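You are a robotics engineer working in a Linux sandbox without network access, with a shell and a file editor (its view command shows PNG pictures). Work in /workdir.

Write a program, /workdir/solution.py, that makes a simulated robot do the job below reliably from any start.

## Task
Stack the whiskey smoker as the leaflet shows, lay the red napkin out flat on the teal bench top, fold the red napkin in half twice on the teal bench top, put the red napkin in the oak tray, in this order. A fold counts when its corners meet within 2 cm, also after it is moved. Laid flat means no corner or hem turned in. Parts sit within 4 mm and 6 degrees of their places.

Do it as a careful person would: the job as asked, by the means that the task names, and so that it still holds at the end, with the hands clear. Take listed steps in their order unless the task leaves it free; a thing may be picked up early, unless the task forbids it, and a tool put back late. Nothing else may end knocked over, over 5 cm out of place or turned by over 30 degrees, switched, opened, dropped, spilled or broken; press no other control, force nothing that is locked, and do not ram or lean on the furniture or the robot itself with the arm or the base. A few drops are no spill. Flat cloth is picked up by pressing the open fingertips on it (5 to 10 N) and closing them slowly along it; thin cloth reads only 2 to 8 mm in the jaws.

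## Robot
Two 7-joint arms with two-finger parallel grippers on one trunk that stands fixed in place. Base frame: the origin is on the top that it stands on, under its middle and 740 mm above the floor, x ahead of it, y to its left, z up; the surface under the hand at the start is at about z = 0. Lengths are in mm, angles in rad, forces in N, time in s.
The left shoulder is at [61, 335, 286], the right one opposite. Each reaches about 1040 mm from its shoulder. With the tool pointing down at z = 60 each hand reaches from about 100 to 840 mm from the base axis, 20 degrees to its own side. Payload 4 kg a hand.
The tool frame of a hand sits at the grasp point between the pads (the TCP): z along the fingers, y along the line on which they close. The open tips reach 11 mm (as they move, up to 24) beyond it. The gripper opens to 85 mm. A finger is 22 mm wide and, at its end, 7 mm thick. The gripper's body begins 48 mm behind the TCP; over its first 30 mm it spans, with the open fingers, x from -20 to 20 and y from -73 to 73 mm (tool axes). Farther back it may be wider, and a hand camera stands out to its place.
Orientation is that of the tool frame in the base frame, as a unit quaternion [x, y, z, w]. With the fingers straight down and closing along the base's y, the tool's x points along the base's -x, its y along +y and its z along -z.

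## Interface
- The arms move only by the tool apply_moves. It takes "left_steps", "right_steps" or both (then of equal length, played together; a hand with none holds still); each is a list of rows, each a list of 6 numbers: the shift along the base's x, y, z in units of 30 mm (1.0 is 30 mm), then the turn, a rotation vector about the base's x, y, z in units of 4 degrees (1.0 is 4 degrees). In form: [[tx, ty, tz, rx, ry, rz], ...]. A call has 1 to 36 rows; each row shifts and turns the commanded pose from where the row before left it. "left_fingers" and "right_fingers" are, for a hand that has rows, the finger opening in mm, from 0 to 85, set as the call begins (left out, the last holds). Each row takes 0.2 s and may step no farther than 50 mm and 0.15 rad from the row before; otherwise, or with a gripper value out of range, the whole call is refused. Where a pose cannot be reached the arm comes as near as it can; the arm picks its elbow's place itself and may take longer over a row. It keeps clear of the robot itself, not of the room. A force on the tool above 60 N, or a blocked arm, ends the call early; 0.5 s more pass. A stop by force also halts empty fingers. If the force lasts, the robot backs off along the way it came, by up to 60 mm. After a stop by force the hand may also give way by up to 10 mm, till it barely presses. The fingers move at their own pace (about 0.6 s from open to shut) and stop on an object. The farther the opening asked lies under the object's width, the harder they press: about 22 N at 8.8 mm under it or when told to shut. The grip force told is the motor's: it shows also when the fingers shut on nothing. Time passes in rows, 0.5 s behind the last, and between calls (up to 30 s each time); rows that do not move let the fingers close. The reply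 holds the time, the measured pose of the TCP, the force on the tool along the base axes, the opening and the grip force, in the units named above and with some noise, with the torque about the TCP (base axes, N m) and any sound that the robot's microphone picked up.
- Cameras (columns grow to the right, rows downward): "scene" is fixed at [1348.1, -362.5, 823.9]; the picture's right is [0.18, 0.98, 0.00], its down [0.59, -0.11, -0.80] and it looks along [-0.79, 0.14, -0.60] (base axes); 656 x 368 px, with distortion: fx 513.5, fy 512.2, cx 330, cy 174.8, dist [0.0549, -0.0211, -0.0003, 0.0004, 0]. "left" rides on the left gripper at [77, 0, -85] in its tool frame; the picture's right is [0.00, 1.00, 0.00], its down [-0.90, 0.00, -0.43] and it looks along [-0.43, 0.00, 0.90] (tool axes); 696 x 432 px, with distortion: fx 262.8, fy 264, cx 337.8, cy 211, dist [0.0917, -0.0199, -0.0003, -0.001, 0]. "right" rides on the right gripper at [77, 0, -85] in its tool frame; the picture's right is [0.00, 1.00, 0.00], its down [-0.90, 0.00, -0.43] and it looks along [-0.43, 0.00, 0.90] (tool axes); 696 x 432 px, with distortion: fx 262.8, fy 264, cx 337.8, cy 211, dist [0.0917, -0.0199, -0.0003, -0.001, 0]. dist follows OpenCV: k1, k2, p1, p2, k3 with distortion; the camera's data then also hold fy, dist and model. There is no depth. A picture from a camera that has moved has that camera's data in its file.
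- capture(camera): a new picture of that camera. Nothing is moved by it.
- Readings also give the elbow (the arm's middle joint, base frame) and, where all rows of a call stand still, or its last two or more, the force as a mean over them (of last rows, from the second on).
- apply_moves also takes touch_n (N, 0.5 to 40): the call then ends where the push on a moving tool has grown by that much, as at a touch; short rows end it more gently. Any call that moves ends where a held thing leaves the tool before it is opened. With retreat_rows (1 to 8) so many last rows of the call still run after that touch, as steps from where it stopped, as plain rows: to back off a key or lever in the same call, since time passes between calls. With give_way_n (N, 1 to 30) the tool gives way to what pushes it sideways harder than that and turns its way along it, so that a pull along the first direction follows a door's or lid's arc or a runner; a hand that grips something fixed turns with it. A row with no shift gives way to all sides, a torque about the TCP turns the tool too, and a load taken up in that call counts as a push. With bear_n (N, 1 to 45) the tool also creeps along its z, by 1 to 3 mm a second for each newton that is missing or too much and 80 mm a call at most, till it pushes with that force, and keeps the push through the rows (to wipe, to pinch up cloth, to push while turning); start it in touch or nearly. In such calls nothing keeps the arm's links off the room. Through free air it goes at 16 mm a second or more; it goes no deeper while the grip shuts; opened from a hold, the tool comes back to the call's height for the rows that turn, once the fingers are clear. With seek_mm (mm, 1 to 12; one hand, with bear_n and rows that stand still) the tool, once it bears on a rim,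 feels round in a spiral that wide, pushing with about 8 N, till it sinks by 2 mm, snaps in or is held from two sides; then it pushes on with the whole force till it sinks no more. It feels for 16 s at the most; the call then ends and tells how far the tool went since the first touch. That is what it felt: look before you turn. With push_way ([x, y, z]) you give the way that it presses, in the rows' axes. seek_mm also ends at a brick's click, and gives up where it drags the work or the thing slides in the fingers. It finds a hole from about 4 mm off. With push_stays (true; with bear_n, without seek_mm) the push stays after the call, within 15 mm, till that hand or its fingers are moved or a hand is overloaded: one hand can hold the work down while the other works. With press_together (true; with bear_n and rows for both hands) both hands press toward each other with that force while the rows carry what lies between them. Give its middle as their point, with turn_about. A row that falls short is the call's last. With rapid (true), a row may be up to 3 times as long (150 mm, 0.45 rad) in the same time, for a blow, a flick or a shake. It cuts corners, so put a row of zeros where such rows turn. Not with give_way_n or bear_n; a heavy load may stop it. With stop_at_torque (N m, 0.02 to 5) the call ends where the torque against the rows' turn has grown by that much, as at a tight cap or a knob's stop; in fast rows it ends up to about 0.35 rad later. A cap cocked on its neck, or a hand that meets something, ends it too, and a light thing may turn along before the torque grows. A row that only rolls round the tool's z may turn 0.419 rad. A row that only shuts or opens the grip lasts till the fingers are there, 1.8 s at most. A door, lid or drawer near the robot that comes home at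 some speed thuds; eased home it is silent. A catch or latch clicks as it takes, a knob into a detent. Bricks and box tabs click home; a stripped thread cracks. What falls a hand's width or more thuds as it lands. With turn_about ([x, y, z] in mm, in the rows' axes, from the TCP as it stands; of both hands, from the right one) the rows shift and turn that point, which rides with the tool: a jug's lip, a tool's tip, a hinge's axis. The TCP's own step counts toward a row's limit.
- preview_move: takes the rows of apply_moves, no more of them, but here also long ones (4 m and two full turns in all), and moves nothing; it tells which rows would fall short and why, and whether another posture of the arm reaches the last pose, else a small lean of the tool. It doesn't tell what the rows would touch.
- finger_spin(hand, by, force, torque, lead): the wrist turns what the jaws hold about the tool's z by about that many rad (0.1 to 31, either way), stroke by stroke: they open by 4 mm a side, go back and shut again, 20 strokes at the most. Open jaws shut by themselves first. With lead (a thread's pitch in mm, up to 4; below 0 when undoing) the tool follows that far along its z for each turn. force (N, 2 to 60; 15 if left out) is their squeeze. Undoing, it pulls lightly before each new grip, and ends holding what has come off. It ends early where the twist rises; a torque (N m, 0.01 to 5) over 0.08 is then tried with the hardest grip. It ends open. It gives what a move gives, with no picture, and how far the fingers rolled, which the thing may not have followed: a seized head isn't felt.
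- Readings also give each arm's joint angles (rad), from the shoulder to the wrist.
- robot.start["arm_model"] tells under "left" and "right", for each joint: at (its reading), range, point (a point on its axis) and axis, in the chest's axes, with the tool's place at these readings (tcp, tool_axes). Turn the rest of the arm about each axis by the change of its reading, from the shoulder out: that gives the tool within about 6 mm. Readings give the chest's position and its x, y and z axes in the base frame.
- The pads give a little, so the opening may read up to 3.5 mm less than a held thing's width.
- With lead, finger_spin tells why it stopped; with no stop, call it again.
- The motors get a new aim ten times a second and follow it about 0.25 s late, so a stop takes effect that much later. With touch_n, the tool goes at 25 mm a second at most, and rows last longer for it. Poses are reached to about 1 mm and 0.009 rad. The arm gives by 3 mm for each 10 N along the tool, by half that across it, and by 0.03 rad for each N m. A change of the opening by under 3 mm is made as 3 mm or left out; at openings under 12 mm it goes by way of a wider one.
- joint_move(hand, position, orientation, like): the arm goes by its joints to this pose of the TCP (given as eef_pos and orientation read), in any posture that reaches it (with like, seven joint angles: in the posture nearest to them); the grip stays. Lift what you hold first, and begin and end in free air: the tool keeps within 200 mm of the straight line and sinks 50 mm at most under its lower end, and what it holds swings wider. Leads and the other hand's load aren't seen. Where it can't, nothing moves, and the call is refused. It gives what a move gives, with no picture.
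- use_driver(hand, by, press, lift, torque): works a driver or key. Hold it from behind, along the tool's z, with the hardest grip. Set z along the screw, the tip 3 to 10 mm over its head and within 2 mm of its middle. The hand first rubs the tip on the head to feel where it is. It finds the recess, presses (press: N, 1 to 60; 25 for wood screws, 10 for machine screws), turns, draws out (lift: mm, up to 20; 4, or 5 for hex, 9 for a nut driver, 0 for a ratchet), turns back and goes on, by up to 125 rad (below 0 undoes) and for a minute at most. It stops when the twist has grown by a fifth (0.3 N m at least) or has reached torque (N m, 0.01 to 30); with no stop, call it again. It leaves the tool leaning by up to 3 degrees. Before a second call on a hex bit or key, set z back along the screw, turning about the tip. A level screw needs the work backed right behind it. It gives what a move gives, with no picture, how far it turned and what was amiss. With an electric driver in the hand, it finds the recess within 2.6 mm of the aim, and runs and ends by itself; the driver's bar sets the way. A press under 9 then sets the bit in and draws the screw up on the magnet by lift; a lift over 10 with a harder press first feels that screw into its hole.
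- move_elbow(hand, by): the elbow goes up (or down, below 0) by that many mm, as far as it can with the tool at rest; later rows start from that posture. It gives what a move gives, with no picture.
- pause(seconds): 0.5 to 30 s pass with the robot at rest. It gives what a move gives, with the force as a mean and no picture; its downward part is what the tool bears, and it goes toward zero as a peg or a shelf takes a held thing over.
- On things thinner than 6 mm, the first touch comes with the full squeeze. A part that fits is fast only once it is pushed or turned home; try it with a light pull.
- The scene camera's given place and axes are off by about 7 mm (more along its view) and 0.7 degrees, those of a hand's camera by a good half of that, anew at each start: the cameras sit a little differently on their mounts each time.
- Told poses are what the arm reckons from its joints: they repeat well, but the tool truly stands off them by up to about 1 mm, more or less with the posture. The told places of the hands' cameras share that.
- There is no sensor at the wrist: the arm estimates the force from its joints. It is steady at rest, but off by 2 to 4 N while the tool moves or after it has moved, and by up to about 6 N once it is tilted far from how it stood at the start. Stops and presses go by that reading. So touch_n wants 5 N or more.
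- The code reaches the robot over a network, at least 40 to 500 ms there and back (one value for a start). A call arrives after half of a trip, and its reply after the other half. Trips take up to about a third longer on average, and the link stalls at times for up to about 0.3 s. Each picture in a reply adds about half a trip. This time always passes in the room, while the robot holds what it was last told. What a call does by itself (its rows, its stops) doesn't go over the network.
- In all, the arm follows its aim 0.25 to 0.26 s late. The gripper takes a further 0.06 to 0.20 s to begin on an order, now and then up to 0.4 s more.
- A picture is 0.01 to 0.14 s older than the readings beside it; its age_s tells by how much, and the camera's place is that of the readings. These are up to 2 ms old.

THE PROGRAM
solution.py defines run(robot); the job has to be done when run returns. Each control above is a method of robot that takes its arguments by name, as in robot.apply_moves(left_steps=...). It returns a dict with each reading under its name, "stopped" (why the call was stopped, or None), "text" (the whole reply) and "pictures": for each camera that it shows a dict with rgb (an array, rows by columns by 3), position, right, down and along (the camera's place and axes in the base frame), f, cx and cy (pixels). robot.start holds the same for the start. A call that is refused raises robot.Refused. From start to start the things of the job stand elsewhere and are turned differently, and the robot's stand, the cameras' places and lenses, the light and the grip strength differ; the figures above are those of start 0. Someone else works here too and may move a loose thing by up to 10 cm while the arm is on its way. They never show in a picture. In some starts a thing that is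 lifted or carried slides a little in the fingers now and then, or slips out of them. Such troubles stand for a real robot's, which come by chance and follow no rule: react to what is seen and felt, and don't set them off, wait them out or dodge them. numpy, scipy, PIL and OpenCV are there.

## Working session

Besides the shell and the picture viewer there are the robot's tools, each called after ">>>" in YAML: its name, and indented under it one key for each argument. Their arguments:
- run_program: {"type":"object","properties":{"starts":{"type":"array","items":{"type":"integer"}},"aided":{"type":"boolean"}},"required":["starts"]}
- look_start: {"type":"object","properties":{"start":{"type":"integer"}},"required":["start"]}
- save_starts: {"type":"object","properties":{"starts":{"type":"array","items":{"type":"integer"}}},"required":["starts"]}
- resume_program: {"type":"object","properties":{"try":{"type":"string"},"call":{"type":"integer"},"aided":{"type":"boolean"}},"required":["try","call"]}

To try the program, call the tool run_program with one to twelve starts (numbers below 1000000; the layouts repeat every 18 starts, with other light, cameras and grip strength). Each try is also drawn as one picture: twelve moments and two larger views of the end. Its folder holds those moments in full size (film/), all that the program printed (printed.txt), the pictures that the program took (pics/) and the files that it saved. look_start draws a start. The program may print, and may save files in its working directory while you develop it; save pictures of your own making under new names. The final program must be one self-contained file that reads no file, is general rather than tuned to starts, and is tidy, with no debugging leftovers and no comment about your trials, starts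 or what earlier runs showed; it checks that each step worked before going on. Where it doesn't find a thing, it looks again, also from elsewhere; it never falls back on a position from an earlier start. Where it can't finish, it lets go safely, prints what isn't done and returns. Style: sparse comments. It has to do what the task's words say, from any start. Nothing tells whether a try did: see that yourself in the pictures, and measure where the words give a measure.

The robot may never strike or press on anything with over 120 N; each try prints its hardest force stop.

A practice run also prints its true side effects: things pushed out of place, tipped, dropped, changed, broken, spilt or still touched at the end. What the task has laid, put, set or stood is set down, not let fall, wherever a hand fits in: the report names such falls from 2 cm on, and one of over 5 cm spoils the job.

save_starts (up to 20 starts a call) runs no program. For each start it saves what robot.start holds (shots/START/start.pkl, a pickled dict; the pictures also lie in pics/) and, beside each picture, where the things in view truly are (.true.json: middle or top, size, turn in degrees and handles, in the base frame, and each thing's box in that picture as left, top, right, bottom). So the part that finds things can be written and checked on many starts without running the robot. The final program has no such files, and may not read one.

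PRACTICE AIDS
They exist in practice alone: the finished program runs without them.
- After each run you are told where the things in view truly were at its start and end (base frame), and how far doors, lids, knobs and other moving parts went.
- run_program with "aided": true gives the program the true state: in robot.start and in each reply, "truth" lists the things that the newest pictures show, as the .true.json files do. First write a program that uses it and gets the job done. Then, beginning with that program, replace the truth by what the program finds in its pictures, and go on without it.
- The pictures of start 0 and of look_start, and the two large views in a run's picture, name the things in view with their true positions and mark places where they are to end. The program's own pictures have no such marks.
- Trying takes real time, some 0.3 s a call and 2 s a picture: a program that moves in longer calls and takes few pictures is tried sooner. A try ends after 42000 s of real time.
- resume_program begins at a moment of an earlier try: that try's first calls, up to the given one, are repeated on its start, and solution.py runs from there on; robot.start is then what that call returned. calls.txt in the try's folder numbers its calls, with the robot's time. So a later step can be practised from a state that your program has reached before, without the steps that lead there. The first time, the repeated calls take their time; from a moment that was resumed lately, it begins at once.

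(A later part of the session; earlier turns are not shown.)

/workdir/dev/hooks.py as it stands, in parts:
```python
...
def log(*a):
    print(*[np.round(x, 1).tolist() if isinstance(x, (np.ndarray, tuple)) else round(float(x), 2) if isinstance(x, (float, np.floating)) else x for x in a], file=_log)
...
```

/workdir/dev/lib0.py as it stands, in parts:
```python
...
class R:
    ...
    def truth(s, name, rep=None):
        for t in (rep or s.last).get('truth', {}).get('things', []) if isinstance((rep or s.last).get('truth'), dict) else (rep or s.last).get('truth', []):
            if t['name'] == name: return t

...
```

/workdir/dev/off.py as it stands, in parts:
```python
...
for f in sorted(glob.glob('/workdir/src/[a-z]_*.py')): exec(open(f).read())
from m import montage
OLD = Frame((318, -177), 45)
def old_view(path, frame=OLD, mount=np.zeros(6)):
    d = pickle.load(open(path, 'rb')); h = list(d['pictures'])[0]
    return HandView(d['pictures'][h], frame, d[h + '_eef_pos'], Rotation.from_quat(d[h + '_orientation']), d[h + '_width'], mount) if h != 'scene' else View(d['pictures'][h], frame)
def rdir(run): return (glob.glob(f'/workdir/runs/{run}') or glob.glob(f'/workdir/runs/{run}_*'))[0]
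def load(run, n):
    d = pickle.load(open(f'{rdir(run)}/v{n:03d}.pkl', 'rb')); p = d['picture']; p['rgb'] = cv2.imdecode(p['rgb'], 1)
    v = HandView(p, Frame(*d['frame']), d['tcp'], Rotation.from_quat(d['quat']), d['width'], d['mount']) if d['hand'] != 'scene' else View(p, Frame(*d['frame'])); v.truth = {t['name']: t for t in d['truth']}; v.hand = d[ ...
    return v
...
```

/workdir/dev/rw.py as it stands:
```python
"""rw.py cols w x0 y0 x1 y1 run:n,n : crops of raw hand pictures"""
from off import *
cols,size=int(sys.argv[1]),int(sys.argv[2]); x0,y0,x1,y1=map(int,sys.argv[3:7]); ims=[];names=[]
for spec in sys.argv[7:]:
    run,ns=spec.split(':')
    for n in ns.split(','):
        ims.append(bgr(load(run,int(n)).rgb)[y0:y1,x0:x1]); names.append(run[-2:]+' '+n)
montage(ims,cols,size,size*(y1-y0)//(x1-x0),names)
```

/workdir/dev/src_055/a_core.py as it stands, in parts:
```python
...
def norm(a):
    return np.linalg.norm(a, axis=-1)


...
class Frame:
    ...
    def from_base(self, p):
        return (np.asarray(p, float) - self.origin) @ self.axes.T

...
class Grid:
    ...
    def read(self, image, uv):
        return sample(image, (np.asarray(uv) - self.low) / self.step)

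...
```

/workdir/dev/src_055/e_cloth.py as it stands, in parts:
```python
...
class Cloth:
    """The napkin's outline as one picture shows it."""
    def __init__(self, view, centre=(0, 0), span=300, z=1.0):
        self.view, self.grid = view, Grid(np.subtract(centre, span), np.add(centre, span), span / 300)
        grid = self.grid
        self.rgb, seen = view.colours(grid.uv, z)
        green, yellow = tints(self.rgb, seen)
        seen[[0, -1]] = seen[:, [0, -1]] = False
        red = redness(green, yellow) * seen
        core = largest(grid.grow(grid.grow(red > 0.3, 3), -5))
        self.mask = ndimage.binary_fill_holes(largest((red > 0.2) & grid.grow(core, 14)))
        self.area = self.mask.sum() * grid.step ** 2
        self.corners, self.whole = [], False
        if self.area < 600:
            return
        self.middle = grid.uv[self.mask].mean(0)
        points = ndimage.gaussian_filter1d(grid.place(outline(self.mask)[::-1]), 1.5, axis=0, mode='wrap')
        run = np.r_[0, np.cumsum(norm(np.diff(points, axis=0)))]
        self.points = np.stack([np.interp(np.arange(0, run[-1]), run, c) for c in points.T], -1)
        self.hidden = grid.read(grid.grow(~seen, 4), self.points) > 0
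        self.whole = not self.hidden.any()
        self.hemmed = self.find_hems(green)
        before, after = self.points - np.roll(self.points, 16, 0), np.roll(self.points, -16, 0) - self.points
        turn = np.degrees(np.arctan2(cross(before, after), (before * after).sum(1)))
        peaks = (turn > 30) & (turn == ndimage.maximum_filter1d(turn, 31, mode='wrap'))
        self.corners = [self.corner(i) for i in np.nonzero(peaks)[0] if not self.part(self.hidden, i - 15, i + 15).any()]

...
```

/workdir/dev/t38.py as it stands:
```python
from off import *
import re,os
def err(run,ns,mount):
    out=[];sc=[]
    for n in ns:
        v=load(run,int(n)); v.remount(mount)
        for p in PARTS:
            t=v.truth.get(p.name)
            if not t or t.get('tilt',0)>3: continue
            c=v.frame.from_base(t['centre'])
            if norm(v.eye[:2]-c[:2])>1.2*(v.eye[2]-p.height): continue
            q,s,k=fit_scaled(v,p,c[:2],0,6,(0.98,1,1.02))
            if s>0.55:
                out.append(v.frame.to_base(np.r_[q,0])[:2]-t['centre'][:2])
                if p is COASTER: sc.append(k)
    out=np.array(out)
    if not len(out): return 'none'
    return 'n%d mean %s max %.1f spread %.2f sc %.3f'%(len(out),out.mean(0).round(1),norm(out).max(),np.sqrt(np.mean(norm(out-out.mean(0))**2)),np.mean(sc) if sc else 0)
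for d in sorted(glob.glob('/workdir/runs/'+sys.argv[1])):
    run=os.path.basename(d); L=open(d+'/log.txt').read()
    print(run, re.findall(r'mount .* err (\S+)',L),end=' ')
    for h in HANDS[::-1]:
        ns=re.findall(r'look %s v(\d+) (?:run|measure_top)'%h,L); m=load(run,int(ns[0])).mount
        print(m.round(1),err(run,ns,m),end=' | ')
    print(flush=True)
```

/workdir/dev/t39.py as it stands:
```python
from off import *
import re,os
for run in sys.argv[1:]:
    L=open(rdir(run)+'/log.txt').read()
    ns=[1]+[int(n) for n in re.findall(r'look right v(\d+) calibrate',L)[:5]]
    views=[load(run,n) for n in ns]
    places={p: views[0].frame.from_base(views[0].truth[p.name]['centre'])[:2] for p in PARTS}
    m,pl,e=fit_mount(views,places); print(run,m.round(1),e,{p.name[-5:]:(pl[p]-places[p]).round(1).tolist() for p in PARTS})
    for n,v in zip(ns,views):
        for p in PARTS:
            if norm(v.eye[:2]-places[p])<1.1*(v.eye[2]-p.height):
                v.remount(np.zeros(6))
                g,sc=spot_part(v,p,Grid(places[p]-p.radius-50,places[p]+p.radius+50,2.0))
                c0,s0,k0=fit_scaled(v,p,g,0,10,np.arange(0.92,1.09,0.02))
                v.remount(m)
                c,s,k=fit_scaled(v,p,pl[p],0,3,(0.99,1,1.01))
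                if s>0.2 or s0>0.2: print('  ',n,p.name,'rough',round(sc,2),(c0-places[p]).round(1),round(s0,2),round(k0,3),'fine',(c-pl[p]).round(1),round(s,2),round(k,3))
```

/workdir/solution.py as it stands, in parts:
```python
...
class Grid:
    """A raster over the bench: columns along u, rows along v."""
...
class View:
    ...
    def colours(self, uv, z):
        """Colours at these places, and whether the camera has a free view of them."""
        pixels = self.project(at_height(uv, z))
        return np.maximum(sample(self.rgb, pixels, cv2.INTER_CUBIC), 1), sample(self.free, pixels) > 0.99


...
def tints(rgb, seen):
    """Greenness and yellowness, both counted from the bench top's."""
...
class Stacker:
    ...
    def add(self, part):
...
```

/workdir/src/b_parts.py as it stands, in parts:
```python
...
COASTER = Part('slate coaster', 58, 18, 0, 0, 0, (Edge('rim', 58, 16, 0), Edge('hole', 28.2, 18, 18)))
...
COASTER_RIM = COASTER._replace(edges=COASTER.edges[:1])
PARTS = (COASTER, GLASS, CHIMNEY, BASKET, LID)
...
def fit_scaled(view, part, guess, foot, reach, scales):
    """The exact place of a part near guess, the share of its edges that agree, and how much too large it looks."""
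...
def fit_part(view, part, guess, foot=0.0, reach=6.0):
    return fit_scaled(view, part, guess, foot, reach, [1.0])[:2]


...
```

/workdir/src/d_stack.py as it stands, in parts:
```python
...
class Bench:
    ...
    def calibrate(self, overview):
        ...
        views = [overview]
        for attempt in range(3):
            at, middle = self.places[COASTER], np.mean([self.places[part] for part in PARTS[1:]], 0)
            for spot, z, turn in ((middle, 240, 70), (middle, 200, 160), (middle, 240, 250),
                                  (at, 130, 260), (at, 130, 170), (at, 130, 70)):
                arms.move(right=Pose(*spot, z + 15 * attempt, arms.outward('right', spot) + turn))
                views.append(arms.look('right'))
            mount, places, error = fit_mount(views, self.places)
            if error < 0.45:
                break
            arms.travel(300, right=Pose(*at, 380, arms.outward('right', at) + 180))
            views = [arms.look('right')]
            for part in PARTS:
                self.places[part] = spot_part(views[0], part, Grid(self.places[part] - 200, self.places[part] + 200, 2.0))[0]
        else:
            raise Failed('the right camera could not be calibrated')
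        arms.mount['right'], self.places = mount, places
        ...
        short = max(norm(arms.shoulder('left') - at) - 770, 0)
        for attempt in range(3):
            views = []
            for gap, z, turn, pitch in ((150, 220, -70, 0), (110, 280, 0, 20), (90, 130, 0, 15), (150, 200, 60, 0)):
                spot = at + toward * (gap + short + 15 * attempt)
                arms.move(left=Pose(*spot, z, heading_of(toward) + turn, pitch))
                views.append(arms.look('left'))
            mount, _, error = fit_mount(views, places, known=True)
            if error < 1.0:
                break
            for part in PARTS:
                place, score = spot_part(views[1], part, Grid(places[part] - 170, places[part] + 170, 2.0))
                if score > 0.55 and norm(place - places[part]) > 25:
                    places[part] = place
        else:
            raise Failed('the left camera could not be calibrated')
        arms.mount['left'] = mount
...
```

>>> run_program:
  starts: [130,133,136,140,88,90,122,125]
  aided: true

```text
start 130: the program ran to its end; ended at 74 s after 43 calls; force stops 0; side effects: none; picture: runs/057_start130/film.png
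truly, at the start (base frame, mm): slate coaster middle [608.0, -103.0, 9.0], turned 152.0 degrees; tasting glass middle [677.0, -320.0, 33.0], turned 103.0 degrees; smoker chimney middle [632.0, -406.0, 18.0], turned 133.0 degrees; chip basket middle [544.0, -330.0, 12.0], turned 156.0 degrees; smoker lid middle [520.0, -261.0, 16.0], turned 128.0 degrees; red napkin middle [398.0, -69.0, 21.0], its own corners [[453.0, -134.0, 1.0], [340.0, -124.0, 1.0], [337.0, 47.0, 1.0], [497.0, -27.0, 1.0]], 31% lying open; teal bench top top [318.0, -177.0, 0.0], turned 135.0 degrees; leaflet middle [463.0, -500.0, 133.0], turned 138.0 degrees
truly, at the end (base frame, mm): slate coaster middle [608.0, -103.0, 9.0], turned 152.0 degrees; tasting glass middle [677.0, -320.0, 33.0], turned 103.0 degrees; smoker chimney middle [632.0, -406.0, 18.0], turned 133.0 degrees; chip basket middle [544.0, -330.0, 12.0], turned 156.0 degrees; smoker lid middle [520.0, -261.0, 16.0], turned 128.0 degrees; red napkin middle [398.0, -69.0, 21.0], its own corners [[453.0, -134.0, 1.0], [340.0, -124.0, 1.0], [337.0, 47.0, 1.0], [497.0, -27.0, 1.0]], 31% lying open; teal bench top top [318.0, -177.0, 0.0], turned 135.0 degrees; tray top [173.0, 152.0, 6.0], turned 135.0 degrees; leaflet middle [463.0, -500.0, 133.0], turned 138.0 degrees
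ok

start 133: the program ran to its end; ended at 72 s after 43 calls; force stops 0; side effects: none; picture: runs/057_start133/film.png
truly, at the start (base frame, mm): slate coaster middle [639.0, -242.0, 9.0], turned 113.0 degrees; tasting glass middle [731.0, -381.0, 33.0], turned 100.0 degrees; smoker chimney middle [627.0, -449.0, 18.0], turned 112.0 degrees; chip basket middle [468.0, -405.0, 12.0], turned 164.0 degrees; smoker lid middle [520.0, -307.0, 16.0], turned 143.0 degrees; red napkin middle [398.0, -69.0, 21.0], its own corners [[453.0, -134.0, 1.0], [340.0, -124.0, 1.0], [337.0, 47.0, 1.0], [497.0, -27.0, 1.0]], 31% lying open; teal bench top top [318.0, -177.0, 0.0], turned 135.0 degrees; tray top [173.0, 152.0, 6.0], turned 135.0 degrees; leaflet middle [423.0, -569.0, 133.0], turned 132.0 degrees; oak tray middle [173.0, 152.0, 13.0], turned 135.0 degrees
truly, at the end (base frame, mm): slate coaster middle [639.0, -242.0, 9.0], turned 113.0 degrees; tasting glass middle [731.0, -381.0, 33.0], turned 100.0 degrees; smoker chimney middle [627.0, -449.0, 18.0], turned 112.0 degrees; chip basket middle [468.0, -405.0, 12.0], turned 164.0 degrees; smoker lid middle [520.0, -307.0, 16.0], turned 143.0 degrees; red napkin middle [398.0, -69.0, 21.0], its own corners [[453.0, -134.0, 1.0], [340.0, -124.0, 1.0], [337.0, 47.0, 1.0], [497.0, -27.0, 1.0]], 31% lying open; leaflet middle [423.0, -569.0, 133.0], turned 132.0 degrees
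ok

start 136: the program ran to its end; ended at 98 s after 49 calls; force stops 0; side effects: none; picture: runs/057_start136/film.png
truly, at the start (base frame, mm): slate coaster middle [613.0, -176.0, 9.0], turned 108.0 degrees; tasting glass middle [786.0, -241.0, 33.0], turned 147.0 degrees; smoker chimney middle [659.0, -411.0, 18.0], turned 167.0 degrees; chip basket middle [532.0, -369.0, 12.0], turned 110.0 degrees; smoker lid middle [495.0, -277.0, 16.0], turned 148.0 degrees; red napkin middle [398.0, -69.0, 21.0], its own corners [[453.0, -134.0, 1.0], [340.0, -124.0, 1.0], [337.0, 47.0, 1.0], [497.0, -27.0, 1.0]], 31% lying open; teal bench top top [318.0, -177.0, 0.0], turned 135.0 degrees; tray top [173.0, 152.0, 6.0], turned 135.0 degrees; leaflet middle [440.0, -507.0, 133.0], turned 127.0 degrees; oak tray middle [173.0, 152.0, 13.0], turned 135.0 degrees
truly, at the end (base frame, mm): slate coaster middle [613.0, -176.0, 9.0], turned 108.0 degrees; tasting glass middle [786.0, -241.0, 33.0], turned 147.0 degrees; smoker chimney middle [659.0, -411.0, 18.0], turned 167.0 degrees; chip basket middle [532.0, -369.0, 12.0], turned 110.0 degrees; smoker lid middle [495.0, -277.0, 16.0], turned 148.0 degrees; red napkin middle [398.0, -69.0, 21.0], its own corners [[453.0, -134.0, 1.0], [340.0, -124.0, 1.0], [337.0, 47.0, 1.0], [497.0, -27.0, 1.0]], 31% lying open; teal bench top top [318.0, -177.0, 0.0], turned 135.0 degrees; tray top [173.0, 152.0, 6.0], turned 135.0 degrees; oak tray middle [173.0, 152.0, 13.0], turned 135.0 degrees
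.py", line 706, in calibrate
    raise Failed('the right camera could not be calibrated')
<run_path>.Failed: the right camera could not be calibrated

start 140: the program ran to its end; ended at 81 s after 43 calls; force stops 0; side effects: none; picture: runs/057_start140/film.png
truly, at the start (base frame, mm): slate coaster middle [576.0, -206.0, 9.0], turned 142.0 degrees; tasting glass middle [658.0, -335.0, 33.0], turned 131.0 degrees; smoker chimney middle [486.0, -413.0, 18.0], turned 116.0 degrees; chip basket middle [397.0, -351.0, 12.0], turned 155.0 degrees; smoker lid middle [453.0, -259.0, 16.0], turned 112.0 degrees; red napkin middle [398.0, -69.0, 21.0], its own corners [[453.0, -134.0, 1.0], [340.0, -124.0, 1.0], [337.0, 47.0, 1.0], [497.0, -27.0, 1.0]], 31% lying open; teal bench top top [318.0, -177.0, 0.0], turned 135.0 degrees; tray top [173.0, 152.0, 6.0], turned 135.0 degrees; leaflet middle [396.0, -550.0, 133.0], turned 135.0 degrees; oak tray middle [173.0, 152.0, 13.0], turned 135.0 degrees
truly, at the end (base frame, mm): slate coaster middle [576.0, -206.0, 9.0], turned 142.0 degrees; tasting glass middle [658.0, -335.0, 33.0], turned 131.0 degrees; smoker chimney middle [486.0, -413.0, 18.0], turned 116.0 degrees; chip basket middle [397.0, -351.0, 12.0], turned 155.0 degrees; smoker lid middle [453.0, -259.0, 16.0], turned 112.0 degrees; red napkin middle [398.0, -69.0, 21.0], its own corners [[453.0, -134.0, 1.0], [340.0, -124.0, 1.0], [337.0, 47.0, 1.0], [497.0, -27.0, 1.0]], 31% lying open; tray top [173.0, 152.0, 6.0], turned 135.0 degrees; leaflet middle [396.0, -550.0, 133.0], turned 135.0 degrees
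ok

start 88: the program ran to its end; ended at 73 s after 43 calls; force stops 0; side effects: none; picture: runs/057_start88/film.png
truly, at the start (base frame, mm): slate coaster middle [662.0, -182.0, 9.0], turned 110.0 degrees; tasting glass middle [762.0, -348.0, 33.0], turned 119.0 degrees; smoker chimney middle [638.0, -471.0, 18.0], turned 158.0 degrees; chip basket middle [429.0, -332.0, 12.0], turned 121.0 degrees; smoker lid middle [466.0, -236.0, 16.0], turned 144.0 degrees; red napkin middle [398.0, -69.0, 21.0], its own corners [[453.0, -134.0, 1.0], [340.0, -124.0, 1.0], [337.0, 47.0, 1.0], [497.0, -27.0, 1.0]], 31% lying open; teal bench top top [318.0, -177.0, 0.0], turned 135.0 degrees; leaflet middle [401.0, -543.0, 133.0], turned 144.0 degrees
truly, at the end (base frame, mm): slate coaster middle [662.0, -182.0, 9.0], turned 110.0 degrees; tasting glass middle [762.0, -348.0, 33.0], turned 119.0 degrees; smoker chimney middle [638.0, -471.0, 18.0], turned 158.0 degrees; chip basket middle [429.0, -332.0, 12.0], turned 121.0 degrees; smoker lid middle [466.0, -236.0, 16.0], turned 144.0 degrees; red napkin middle [398.0, -69.0, 21.0], its own corners [[453.0, -134.0, 1.0], [340.0, -124.0, 1.0], [337.0, 47.0, 1.0], [497.0, -27.0, 1.0]], 31% lying open; teal bench top top [318.0, -177.0, 0.0], turned 135.0 degrees; tray top [173.0, 152.0, 6.0], turned 135.0 degrees; leaflet middle [401.0, -543.0, 133.0], turned 144.0 degrees
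ok

start 90: the program ran to its end; ended at 75 s after 43 calls; force stops 0; side effects: none; picture: runs/057_start90/film.png
truly, at the start (base frame, mm): slate coaster middle [655.0, -147.0, 9.0], turned 132.0 degrees; tasting glass middle [657.0, -324.0, 33.0], turned 142.0 degrees; smoker chimney middle [587.0, -459.0, 18.0], turned 145.0 degrees; chip basket middle [500.0, -401.0, 12.0], turned 111.0 degrees; smoker lid middle [518.0, -288.0, 16.0], turned 101.0 degrees; red napkin middle [398.0, -69.0, 21.0], its own corners [[453.0, -134.0, 1.0], [340.0, -124.0, 1.0], [337.0, 47.0, 1.0], [497.0, -27.0, 1.0]], 31% lying open; teal bench top top [318.0, -177.0, 0.0], turned 135.0 degrees; tray top [173.0, 152.0, 6.0], turned 135.0 degrees; leaflet middle [433.0, -564.0, 133.0], turned 133.0 degrees; oak tray middle [173.0, 152.0, 13.0], turned 135.0 degrees
truly, at the end (base frame, mm): slate coaster middle [655.0, -147.0, 9.0], turned 132.0 degrees; tasting glass middle [657.0, -324.0, 33.0], turned 142.0 degrees; smoker chimney middle [587.0, -459.0, 18.0], turned 145.0 degrees; chip basket middle [500.0, -401.0, 12.0], turned 111.0 degrees; smoker lid middle [518.0, -288.0, 16.0], turned 101.0 degrees; red napkin middle [398.0, -69.0, 21.0], its own corners [[453.0, -134.0, 1.0], [340.0, -124.0, 1.0], [337.0, 47.0, 1.0], [497.0, -27.0, 1.0]], 31% lying open; teal bench top top [318.0, -177.0, 0.0], turned 135.0 degrees; leaflet middle [433.0, -564.0, 133.0], turned 133.0 degrees
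ok

start 122: the program ran to its end; ended at 73 s after 43 calls; force stops 0; side effects: none; picture: runs/057_start122/film.png
truly, at the start (base frame, mm): slate coaster middle [576.0, -206.0, 9.0], turned 142.0 degrees; tasting glass middle [658.0, -335.0, 33.0], turned 131.0 degrees; smoker chimney middle [486.0, -413.0, 18.0], turned 116.0 degrees; chip basket middle [397.0, -351.0, 12.0], turned 155.0 degrees; smoker lid middle [453.0, -259.0, 16.0], turned 112.0 degrees; red napkin middle [398.0, -69.0, 21.0], its own corners [[453.0, -134.0, 1.0], [340.0, -124.0, 1.0], [337.0, 47.0, 1.0], [497.0, -27.0, 1.0]], 31% lying open; teal bench top top [318.0, -177.0, 0.0], turned 135.0 degrees; tray top [173.0, 152.0, 6.0], turned 135.0 degrees; leaflet middle [396.0, -550.0, 133.0], turned 135.0 degrees; oak tray middle [173.0, 152.0, 13.0], turned 135.0 degrees
truly, at the end (base frame, mm): slate coaster middle [576.0, -206.0, 9.0], turned 142.0 degrees; tasting glass middle [658.0, -335.0, 33.0], turned 131.0 degrees; smoker chimney middle [486.0, -413.0, 18.0], turned 116.0 degrees; chip basket middle [397.0, -351.0, 12.0], turned 155.0 degrees; smoker lid middle [453.0, -259.0, 16.0], turned 112.0 degrees; red napkin middle [398.0, -69.0, 21.0], its own corners [[453.0, -134.0, 1.0], [340.0, -124.0, 1.0], [337.0, 47.0, 1.0], [497.0, -27.0, 1.0]], 31% lying open; teal bench top top [318.0, -177.0, 0.0], turned 135.0 degrees; tray top [173.0, 152.0, 6.0], turned 135.0 degrees; leaflet middle [396.0, -550.0, 133.0], turned 135.0 degrees
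ok

start 125: the program ran to its end; ended at 69 s after 43 calls; force stops 0; side effects: none; picture: runs/057_start125/film.png
truly, at the start (base frame, mm): slate coaster middle [623.0, -128.0, 9.0], turned 158.0 degrees; tasting glass middle [736.0, -229.0, 33.0], turned 124.0 degrees; smoker chimney middle [683.0, -404.0, 18.0], turned 156.0 degrees; chip basket middle [641.0, -323.0, 12.0], turned 97.0 degrees; smoker lid middle [551.0, -269.0, 16.0], turned 104.0 degrees; red napkin middle [398.0, -69.0, 21.0], its own corners [[453.0, -134.0, 1.0], [340.0, -124.0, 1.0], [337.0, 47.0, 1.0], [497.0, -27.0, 1.0]], 31% lying open; teal bench top top [318.0, -177.0, 0.0], turned 135.0 degrees; leaflet middle [413.0, -463.0, 133.0], turned 128.0 degrees
truly, at the end (base frame, mm): slate coaster middle [623.0, -128.0, 9.0], turned 158.0 degrees; tasting glass middle [736.0, -229.0, 33.0], turned 124.0 degrees; smoker chimney middle [683.0, -404.0, 18.0], turned 156.0 degrees; chip basket middle [641.0, -323.0, 12.0], turned 97.0 degrees; smoker lid middle [551.0, -269.0, 16.0], turned 104.0 degrees; red napkin middle [398.0, -69.0, 21.0], its own corners [[453.0, -134.0, 1.0], [340.0, -124.0, 1.0], [337.0, 47.0, 1.0], [497.0, -27.0, 1.0]], 31% lying open; tray top [173.0, 152.0, 6.0], turned 135.0 degrees; leaflet middle [413.0, -463.0, 133.0], turned 128.0 degrees
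ok
```

```bash
cd /workdir/dev; python3 t38.py '057_*'
```

```text
057_start122 ['0.16', '0.28'] [ 4.1 -4.7 -4.8  0.2  0.   0.1] n10 mean [-0.9  0.4] max 2.0 spread 0.74 sc 0.998 | [-4.3  0.8  0.6 -0.1  0.   0.3] n4 mean [ 1.5 -0.4] max 2.3 spread 1.11 sc 1.017 | 
057_start125 ['0.19', '0.26'] [ 5.1  4.3 -1.4  0.4 -0.  -0.1] n12 mean [ 0.4 -0.9] max 3.7 spread 1.08 sc 1.015 | [ 5.1  0.1 -4.3 -0.2 -0.3  0.1] n4 mean [ 0.5 -0.3] max 2.1 spread 1.27 sc 1.025 | 
057_start130 ['0.21', '0.05'] [-3.5 -1.4  4.1  0.1  0.1  0.1] n14 mean [ 0.1 -0.9] max 1.9 spread 0.79 sc 1.016 | [-1.7  4.7  3.9 -0.1  0.1  0.5] n1 mean [ 2.1 -3. ] max 3.7 spread 0.00 sc 0.000 | 
057_start133 ['0.28', '0.14'] [ 1.4 -1.5 -6.7  0.4  0.2 -0.5] n10 mean [-0.8 -0.4] max 2.0 spread 0.98 sc 1.022 | [ 3.6 -2.7 -7.6 -0.1 -0.1 -0.9] n1 mean [-1.3  2.4] max 2.8 spread 0.00 sc 1.017 | 
057_start136 ['0.48', '0.53', '0.53'] Traceback (most recent call last):
  File "/workdir/dev/t38.py", line 23, in <module>
    ns=re.findall(r'look %s v(\d+) (?:run|measure_top)'%h,L); m=load(run,int(ns[0])).mount
                                                                             ~~^^^
IndexError: list index out of range
```

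```bash
cd /workdir/dev; sed -i 's/\[:5\]\]/[:6]]/' t39.py; python3 t39.py 057_start136; grep mount ../runs/057_start136/log.txt; python3 t38.py '057_start1[4]0'; python3 t38.py '057_start[89]?'; python3 rw.py 3 464 0 0 696 432 057_start136:3,4,5,6,7,8
```

```text
057_start136 [ 0.2  1.  -6.2  0.2  0.2  0.1] 0.36548779333122805 {'aster': [-0.8, -0.5], 'glass': [-0.0, -0.7], 'imney': [0.8, -1.5], 'asket': [0.7, 0.4], 'r lid': [-1.2, 0.9]}
   1 slate coaster rough 1.0 [-1.1 -1. ] 0.54 1.038 fine [ 0.6 -0.3] 0.33 1.008
   1 tasting glass rough 1.0 [ 1.1 -3.4] 0.96 0.979 fine [-0.  -0.1] 0.97 0.992
   1 smoker chimney rough 0.97 [ 3.6 -1.2] 0.48 1.023 fine [-0.7  0.8] 0.45 1.032
   1 chip basket rough 0.98 [3.  1.4] 1.0 1.066 fine [-0.6  0.1] 0.75 1.064
   1 smoker lid rough 1.0 [0.7 1.9] 0.61 0.998 fine [ 0.4 -0.3] 0.65 1.008
   3 slate coaster rough 1.0 [-4.8 -0.8] 0.67 1.011 fine [-2.  0.] 0.67 1.021
   3 smoker chimney rough 0.98 [ 2.8 -2.1] 0.63 0.985 fine [0.1 0.5] 0.65 1.009
   3 chip basket rough 0.98 [1.9 2. ] 0.99 1.034 fine [0.3 0.3] 0.97 1.051
   3 smoker lid rough 1.0 [-0.2  2.3] 0.48 0.976 fine [ 1.5 -0.2] 0.51 0.997
   4 slate coaster rough 0.8 [-6.8 -0.6] 0.58 0.993 fine [-2.2 -0.1] 0.58 1.014
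   4 tasting glass rough 0.09 [ 13.3 -37.1] 0.14 0.975 fine [-0.8 -2. ] 0.28 1.0
   4 smoker chimney rough 0.98 [ 2.7 -2.4] 0.67 0.987 fine [ 0.4 -0.4] 0.69 1.008
   4 chip basket rough 0.99 [1.5 2.4] 0.94 1.015 fine [ 0.2 -0.1] 0.94 1.04
   4 smoker lid rough 0.93 [-1.8  1.3] 0.47 0.933 fine [ 1. -1.] 0.43 0.984
   5 slate coaster rough 0.13 [-38.1 -12. ] 0.13 0.94 fine [-3.3 -1.4] 0.33 0.976
   5 tasting glass rough 0.19 [-31.2  12. ] 0.0 1.0 fine [-1.4 -1.6] 0.42 0.989
   5 smoker chimney rough 0.96 [ 0.9 -1.6] 0.77 1.005 fine [-1.2  0.1] 0.73 1.024
   5 chip basket rough 0.98 [0.8 2.4] 0.92 1.03 fine [-0.4 -0.1] 0.86 1.05
   5 smoker lid rough 1.0 [-2.6  3.8] 0.65 1.004 fine [-0.2  0.2] 0.66 1.027
   6 slate coaster rough 1.0 [ 2.  -0.8] 0.58 0.983 fine [ 1.8 -0. ] 0.58 1.008
   7 slate coaster rough 1.0 [-0.2  1.2] 0.69 0.977 fine [0.6 0.7] 0.69 1.005
   8 slate coaster rough 1.0 [-2.2 -1.2] 0.64 0.982 fine [-0.2 -0.5] 0.64 1.008
   8 smoker lid rough 0.55 [3.2 3.4] 0.38 0.958 fine [ 2.8 -0.7] 0.39 0.991
mount [0.5, 0.9, -6.0, 0.2, 0.2, 0.1] err 0.48
mount [1.4, 0.2, -7.2, 0.1, 0.1, -0.0] err 0.53
mount [0.6, 0.7, -8.5, 0.2, 0.3, 0.2] err 0.53
057_start140 ['0.23', '0.19'] [ 0.8 -0.5 -3.1 -0.3 -0.  -0.6] n9 mean [ 0.2 -0.2] max 1.2 spread 0.72 sc 1.019 | [-2.6  3.1  2.9  0.2  0.3 -0.4] n3 mean [-0.9  0.5] max 1.7 spread 0.53 sc 1.028 | 
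057_start88 ['0.19', '0.26'] [ 6.5 -1.3 -8.5  0.3  0.3 -0.1] n13 mean [0.4 0.4] max 2.1 spread 0.76 sc 1.019 | [ 0.5  2.4  7.8 -0.2 -0.2  0. ] n4 mean [ 0.  -0.3] max 2.0 spread 1.14 sc 1.018 | 
057_start90 ['0.3', '0.13'] [-2.1  1.4 -1.3  0.1 -0.2  0.1] n10 mean [-0.6 -2.7] max 3.8 spread 1.27 sc 1.016 | [ 5.6  0.5 -1.5  0.1 -0.2 -0.2] n3 mean [ 0.1 -2.6] max 3.7 spread 0.79 sc 1.024 | 
```

View /workdir/view/a.png

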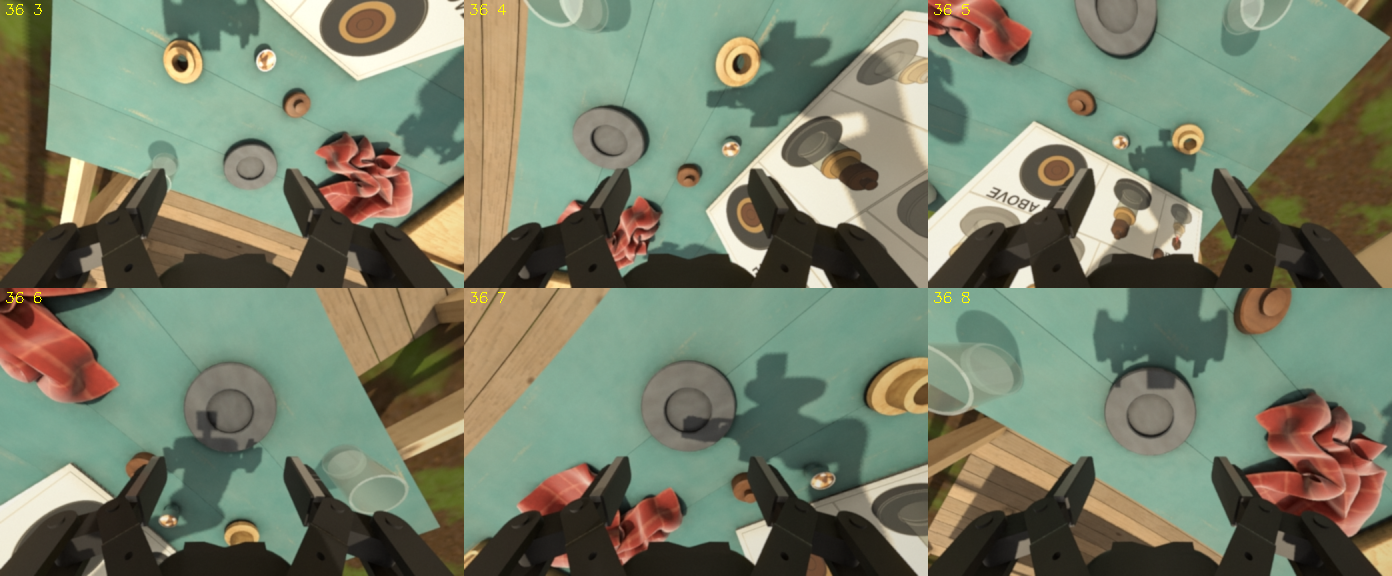

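```bash
cd /workdir; python3 - <<'E'
p='/workdir/src/d_stack.py'; s=open(p).read()
s=s.replace("if error < 0.45:","if error < 0.7 + 0.3 * attempt:").replace("if error < 1.0:","if error < 0.8 + 0.3 * attempt:")
open(p,'w').write(s)
p='/workdir/src/b_parts.py'; s=open(p).read()
s=s.replace("foot, reach, [1.0])[:2]","foot, reach, (0.98, 1.0, 1.02))[:2]")
open(p,'w').write(s)
E
cd dev; cat > t40.py <<'E'
from off import *
import re,os
R={}
for d in sorted(glob.glob('/workdir/runs/'+sys.argv[1])):
    run=os.path.basename(d); L=open(d+'/log.txt').read()
    for n,why in re.findall(r'look right v(\d+) (measure_top|sight)',L):
        v=load(run,int(n))
        for p in PARTS:
            t=v.truth.get(p.name)
            if not t or t.get('tilt',0)>3: continue
            c=v.frame.from_base(t['centre']); foot=c[2]-p.height/2
            tcp=v.frame.from_base(v.tcp)
            if norm(tcp[:2]-c[:2])>15: continue
            top=max((v.frame.from_base(v.truth[q.name]['centre'])[2]+q.height/2,q.name) for q in PARTS if q.name in v.truth and norm(v.frame.from_base(v.truth[q.name]['centre'])[:2]-c[:2])<10)[1]
            if p is COASTER and top!=p.name: p=COASTER_RIM
            elif top!=p.name: continue
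            a=fit_scaled(v,p,c[:2]+[1.5,-1],foot,6,[1.0]); b=fit_part(v,p,c[:2]+[1.5,-1],foot,6)
            R.setdefault((p.name+str(len(p.edges)),why),[]).append([norm(a[0]-c[:2]),a[1],norm(b[0]-c[:2]),b[1],norm(a[0]-b[0])])
for k,x in R.items():
    x=np.array(x); print(k,len(x),'old err %.2f max %.1f share min %.2f | new err %.2f max %.1f share min %.2f | diff max %.1f'%(x[:,0].mean(),x[:,0].max(),x[:,1].min(),x[:,2].mean(),x[:,2].max(),x[:,3].min(),x[:,4].max()))
E
(python3 t40.py '055_*' > /tmp/a.txt &  python3 t40.py '052_*' > /tmp/b.txt; wait); cat /tmp/a.txt /tmp/b.txt
```

```text
('slate coaster2', 'measure_top') 15 old err 0.83 max 2.1 share min 0.38 | new err 0.78 max 2.0 share min 0.59 | diff max 1.9
('tasting glass1', 'sight') 12 old err 1.05 max 1.9 share min 0.88 | new err 1.05 max 1.9 share min 0.88 | diff max 0.1
('slate coaster1', 'measure_top') 60 old err 1.11 max 2.6 share min 0.64 | new err 1.04 max 2.1 share min 0.64 | diff max 1.3
('tasting glass1', 'measure_top') 32 old err 0.69 max 2.1 share min 0.68 | new err 0.69 max 2.1 share min 0.69 | diff max 0.2
('smoker chimney3', 'sight') 10 old err 1.05 max 1.8 share min 0.73 | new err 1.07 max 1.8 share min 0.73 | diff max 0.1
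('smoker chimney3', 'measure_top') 15 old err 0.93 max 1.7 share min 0.69 | new err 0.94 max 1.8 share min 0.69 | diff max 0.1
('chip basket1', 'sight') 5 old err 0.78 max 1.2 share min 0.64 | new err 0.77 max 1.2 share min 0.64 | diff max 0.0
('chip basket1', 'measure_top') 9 old err 1.61 max 4.2 share min 0.61 | new err 0.93 max 1.2 share min 0.75 | diff max 3.4
('smoker lid2', 'sight') 4 old err 0.51 max 1.4 share min 0.64 | new err 0.53 max 1.4 share min 0.63 | diff max 0.2
('smoker lid2', 'measure_top') 4 old err 0.73 max 1.3 share min 0.84 | new err 0.73 max 1.3 share min 0.84 | diff max 0.0
('slate coaster2', 'measure_top') 14 old err 0.99 max 2.3 share min 0.58 | new err 1.03 max 2.2 share min 0.70 | diff max 1.0
('tasting glass1', 'sight') 14 old err 0.80 max 2.0 share min 0.86 | new err 0.80 max 2.0 share min 0.86 | diff max 0.1
('slate coaster1', 'measure_top') 93 old err 1.23 max 2.8 share min 0.61 | new err 1.23 max 2.8 share min 0.61 | diff max 0.8
('tasting glass1', 'measure_top') 38 old err 0.83 max 1.8 share min 0.74 | new err 0.83 max 1.8 share min 0.74 | diff max 0.3
('smoker chimney3', 'sight') 13 old err 1.08 max 1.8 share min 0.74 | new err 1.09 max 1.8 share min 0.73 | diff max 0.0
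('smoker chimney3', 'measure_top') 22 old err 0.89 max 1.8 share min 0.72 | new err 0.90 max 1.8 share min 0.72 | diff max 0.1
('chip basket1', 'sight') 11 old err 0.89 max 1.7 share min 0.68 | new err 0.86 max 1.6 share min 0.74 | diff max 0.6
('chip basket1', 'measure_top') 23 old err 1.90 max 3.1 share min 0.51 | new err 1.30 max 2.9 share min 0.51 | diff max 2.0
('smoker lid2', 'sight') 11 old err 0.71 max 1.3 share min 0.65 | new err 0.97 max 2.1 share min 0.60 | diff max 1.7
('smoker lid2', 'measure_top') 10 old err 0.92 max 1.7 share min 0.76 | new err 0.91 max 1.7 share min 0.76 | diff max 0.0
```

```bash
cd /workdir; python3 - <<'E'
p='/workdir/src/e_cloth.py'; s=open(p).read()
s=s.replace('''        self.view, self.grid = view, Grid(np.subtract(centre, span), np.add(centre, span), span / 300)
        grid = self.grid
        self.rgb, seen = view.colours(grid.uv, z)
        green, yellow = tints(self.rgb, seen)
''','''        self.grid = grid = Grid(np.subtract(centre, span), np.add(centre, span), span / 300)
        rgb, seen = view.colours(grid.uv, z)
        green, yellow = tints(rgb, seen)
''')
open(p,'w').write(s)
p='/workdir/dev/off.py'; s=open(p).read()
s=s.replace("from m import montage","""from m import montage
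_cloth_init = Cloth.__init__
def _cloth(s, view, centre=(0, 0), span=300, z=1.0):
    _cloth_init(s, view, centre, span, z); s.view = view; s.rgb = view.colours(s.grid.uv, z)[0]
Cloth.__init__ = _cloth""")
open(p,'w').write(s)
E
cat src/[a-z]_*.py > solution.py; python3 dev/names.py; grep -n "\.rgb\|\.view" solution.py; awk 'length>125{print FILENAME": "FNR": "length}' src/*.py; python3 -m pyflakes solution.py 2>&1 | head; sed -n '/^def fit_mount/,/^def wood/p' solution.py
```

```text
undefined: [] unused: []
unknown attrs: [] unused defs: ['misses', 'pusher']
134:        self.rgb = np.float32(picture['rgb']) + 6
135:        self.free = np.ones(self.rgb.shape[:2], np.uint8)
163:        return np.maximum(sample(self.rgb, pixels, cv2.INTER_CUBIC), 1), sample(self.free, pixels) > 0.99
src/b_parts.py: 177: 129
src/d_stack.py: 213: 126
src/d_stack.py: 269: 127
src/f_napkin.py: 36: 128
src/f_napkin.py: 114: 129
src/f_napkin.py: 123: 132
src/f_napkin.py: 140: 127
src/f_napkin.py: 142: 126
src/f_napkin.py: 179: 128
src/f_napkin.py: 188: 127
src/f_napkin.py: 225: 127
src/f_napkin.py: 226: 133
src/f_napkin.py: 248: 131
src/g_fold.py: 160: 127
python3.13: No module named pyflakes
def fit_mount(views, places, known=False):
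    """The error of a camera's mount (mm and degrees, tool axes), from parts seen from several sides."""
    mount = np.zeros(6)
    parts = list(places)
    centres = np.array([places[p] for p in parts])
    for rough in (True, False):
        sights, ranges = [], []
        for view in views:
            view.remount(mount)
            for i, part in enumerate(parts):
                if norm(view.eye[:2] - centres[i]) < 1.1 * (view.eye[2] - part.height):
                    if rough:
                        around = Grid(centres[i] - part.radius - 50, centres[i] + part.radius + 50, 2.0)
                        guess, score = spot_part(view, part, around)
                        if score < 0.55 or norm(guess - centres[i]) > 35:
                            continue
                        centre, share, scale = fit_scaled(view, part, guess, 0, 10, np.arange(0.92, 1.09, 0.02))
                    else:
                        centre, share, scale = fit_scaled(view, part, centres[i], 0, 3, (0.99, 1.0, 1.01))
                    if share > 0.5:
                        sights.append((view, i, view.project(at_height(centre, part.height))))
                        if part is COASTER:
                            ranges.append((view, (view.eye[2] - 14) / scale))

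        def misses(x):
            for view in views:
                view.remount(x[:6])
            found = x[6:].reshape(-1, 2)
            off = [(view.hit(pixel, parts[i].height) - found[i]) * 200 / (view.eye[2] - parts[i].height + 50)
                   for view, i, pixel in sights]
            sizes = [((view.eye[2] - 14) / above - 1) * 1e4 / above for view, above in ranges]
            return np.r_[np.ravel(off), sizes, x[:3] / 15, x[3:6], (found - centres).ravel() / (2 if known else 200)]

        fit = least_squares(misses, np.r_[mount, centres.ravel()], loss='soft_l1', f_scale=0.3, x_scale='jac')
        mount, centres = fit.x[:6], fit.x[6:].reshape(-1, 2)
    error = np.percentile(np.abs(fit.fun[:2 * len(sights)]), 80) if len(sights) >= 4 else np.inf
    return mount, dict(zip(parts, centres)), error


def wood_outline(view, part, guess):
```

```bash
cd /workdir; awk 'length>120{print FILENAME":"FNR": "$0}' src/*.py
```

```text
src/b_parts.py:172:         lowest = fit.x[2] + np.min((np.array([bottoms, tops]) - part.height / 2) * rise - radii * np.sqrt(1 - rise ** 2))
src/b_parts.py:177:     fit = min((least_squares(misses, np.r_[middle, unit(np.array(axis))], loss='cauchy', x_scale=[20] * 3 + [1] * 3, max_nfev=25)
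src/c_arms.py:120:         return self.move(fingers=fingers, **{hand: [self.raised(hand, height), pose._replace(z=max(height, pose.z)), pose]
src/d_stack.py:82:             pixels = view.project(np.concatenate([at_height(ring, other.seat * stacked + z) for z in (0, other.height)]))
src/d_stack.py:153:                 self.places[part] = spot_part(views[0], part, Grid(self.places[part] - 200, self.places[part] + 200, 2.0))[0]
src/d_stack.py:213:             poses = [Pose(*(at - gap * way(heading)), z, heading) for gap in (90, 40, -10, -50) for z in (110, 140, 170, 200)]
src/d_stack.py:233:             room = min(self.bench.room(self.backed(pose, back), Stacker.opening(2 * radius), [part]) for back in (0, 35, 70))
src/d_stack.py:269:                 path = [self.backed(pose, 70), pose._replace(z=165), end._replace(z=165, pitch=pose.pitch), end._replace(z=75)]
src/d_stack.py:408:         """Lowers the held part; where it lands on a rim up to entry higher, feels for the seat. True if it is seated."""
src/e_cloth.py:32:         self.corners = [self.corner(i) for i in np.nonzero(peaks)[0] if not self.part(self.hidden, i - 15, i + 15).any()]
src/f_napkin.py:36:         return bench.is_tray(fingers, -34).all() or (not bench.is_tray(fingers, 20).any() and fingers[:, 1].max() < bench.front)
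src/f_napkin.py:69:         arms.play({hand: [arms.row(*follow / 2, rise / 2)] * 2 + [arms.row(0, 0, 1)] for hand, follow in follows.items()},
src/f_napkin.py:114:         arms.glide({hand: [Pose(*(start[:2] + outward * along), floor + height + TIPS, *start[3:]) for along, height in stations]
src/f_napkin.py:122:         arms.glide({hand: [start._replace(z=floor + TIPS + z) for z in (2, -1.5)] for hand, start in starts.items()}, 14)
src/f_napkin.py:123:         arms.play({hand: [arms.row(*outward * 8, -0.2)] * 2 for hand, outward in outwards.items()}, {hand: 32 for hand in outwards})
src/f_napkin.py:140:                     paths[hand] = [pose._replace(z=max(pose.z, 150)), Pose(u, 20, max(pose.z, 150), 90), Pose(u, -100, 45, 90)]
src/f_napkin.py:142:                 arms.move(**{hand: paths.get(hand, arms.pose(hand) if hand in held else self.PARKED[hand]) for hand in HANDS})
src/f_napkin.py:157:         """The two corners most likely to be neighbours, with their headings. After passes in vain, others get a turn."""
src/f_napkin.py:175:         """Picks the napkin up at one place and draws it out across the bench. Of a folded one it takes the top layer."""
src/f_napkin.py:179:         free = (bench.is_top(grid.uv, 20) | bench.is_tray(grid.uv, -60)) & ~(bench.is_tray(grid.uv, 45) & bench.is_top(grid.uv))
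src/f_napkin.py:188:             holds = [c._replace(flaw=min(c.flaw, 6)) for c in cloth.corners if 240 < norm(c.place - arms.shoulder(hand)) < 740]
src/f_napkin.py:196:             arms.move(**{hand: [up, Pose(-80, 90, 430, 135), Pose(-80, 90, 340, 135), Pose(100, -110, 45, 135)]}, speed=30)
src/f_napkin.py:225:             turn = next((t for t in (45, 60, 75) if bench.room(Pose(u - 13 * sign, end - 13, TIPS, 90 + sign * t), 0) > 3), 90)
src/f_napkin.py:226:             paths[hand] = [Pose(u, bench.front + 50, 390, 90), Pose(u, bench.front + 50, 150, 90), Pose(u, bench.front - 20, 70, 90),
src/f_napkin.py:235:         starts = [Pose(*corner.place, TIPS, heading_of(corner.inward) + turn) for turn in (90, 270, 135, 225, 45, 315, 180)]
src/f_napkin.py:240:             self.iron({hand: (start, -corner.inward)}, [(-corner.flaw - 24, 30), (-corner.flaw - 24, 5), (-7, 5), (-7, -2),
src/f_napkin.py:248:         return abs(skew) < 25 and self.bench.is_top(places, 2).all() and self.bench.room(Pose(*side + (13, 0), TIPS, 90), BITE) > 3
src/g_fold.py:40:         """Lifts the crease and draws the hanging halves up over the front edge. Returns where the right hand holds it."""
src/g_fold.py:46:             (front + 40, flap + 30, 0), (front + 40, flap - 60, 0), (front - 20, 45, 15), (end + 25, 25, 30), (end, 8, 30))]
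src/g_fold.py:65:         """If the napkin lies neatly folded at the front, the ends of its back side and of its front side, right to left."""
src/g_fold.py:75:         return (back, fore) if norm(fore[1] - fore[0]) > length - 8 and np.abs(fore[:, 1] - front - 18).max() < 14 else None
src/g_fold.py:102:         """Checks the fold and takes all layers: two at the right end, four at the left. Returns the grip and the sides."""
src/g_fold.py:129:                                     116 - 40 * share ** 2, 62 + 30 * rise * (1 - 0.6 * share), -self.FLIP * (1 - turned)))
src/g_fold.py:151:         arms.move(left=[pose._replace(u=pose.u + 10, z=pose.z + 8), pose._replace(u=pose.u + 12, z=120)], speed=15, within=8)
src/g_fold.py:160:             arms.travel(200, {'left': 85}, left=Pose(centre[0] - 70, centre[1] + shift, z, 90, -5), right=self.PARKED['right'])
```

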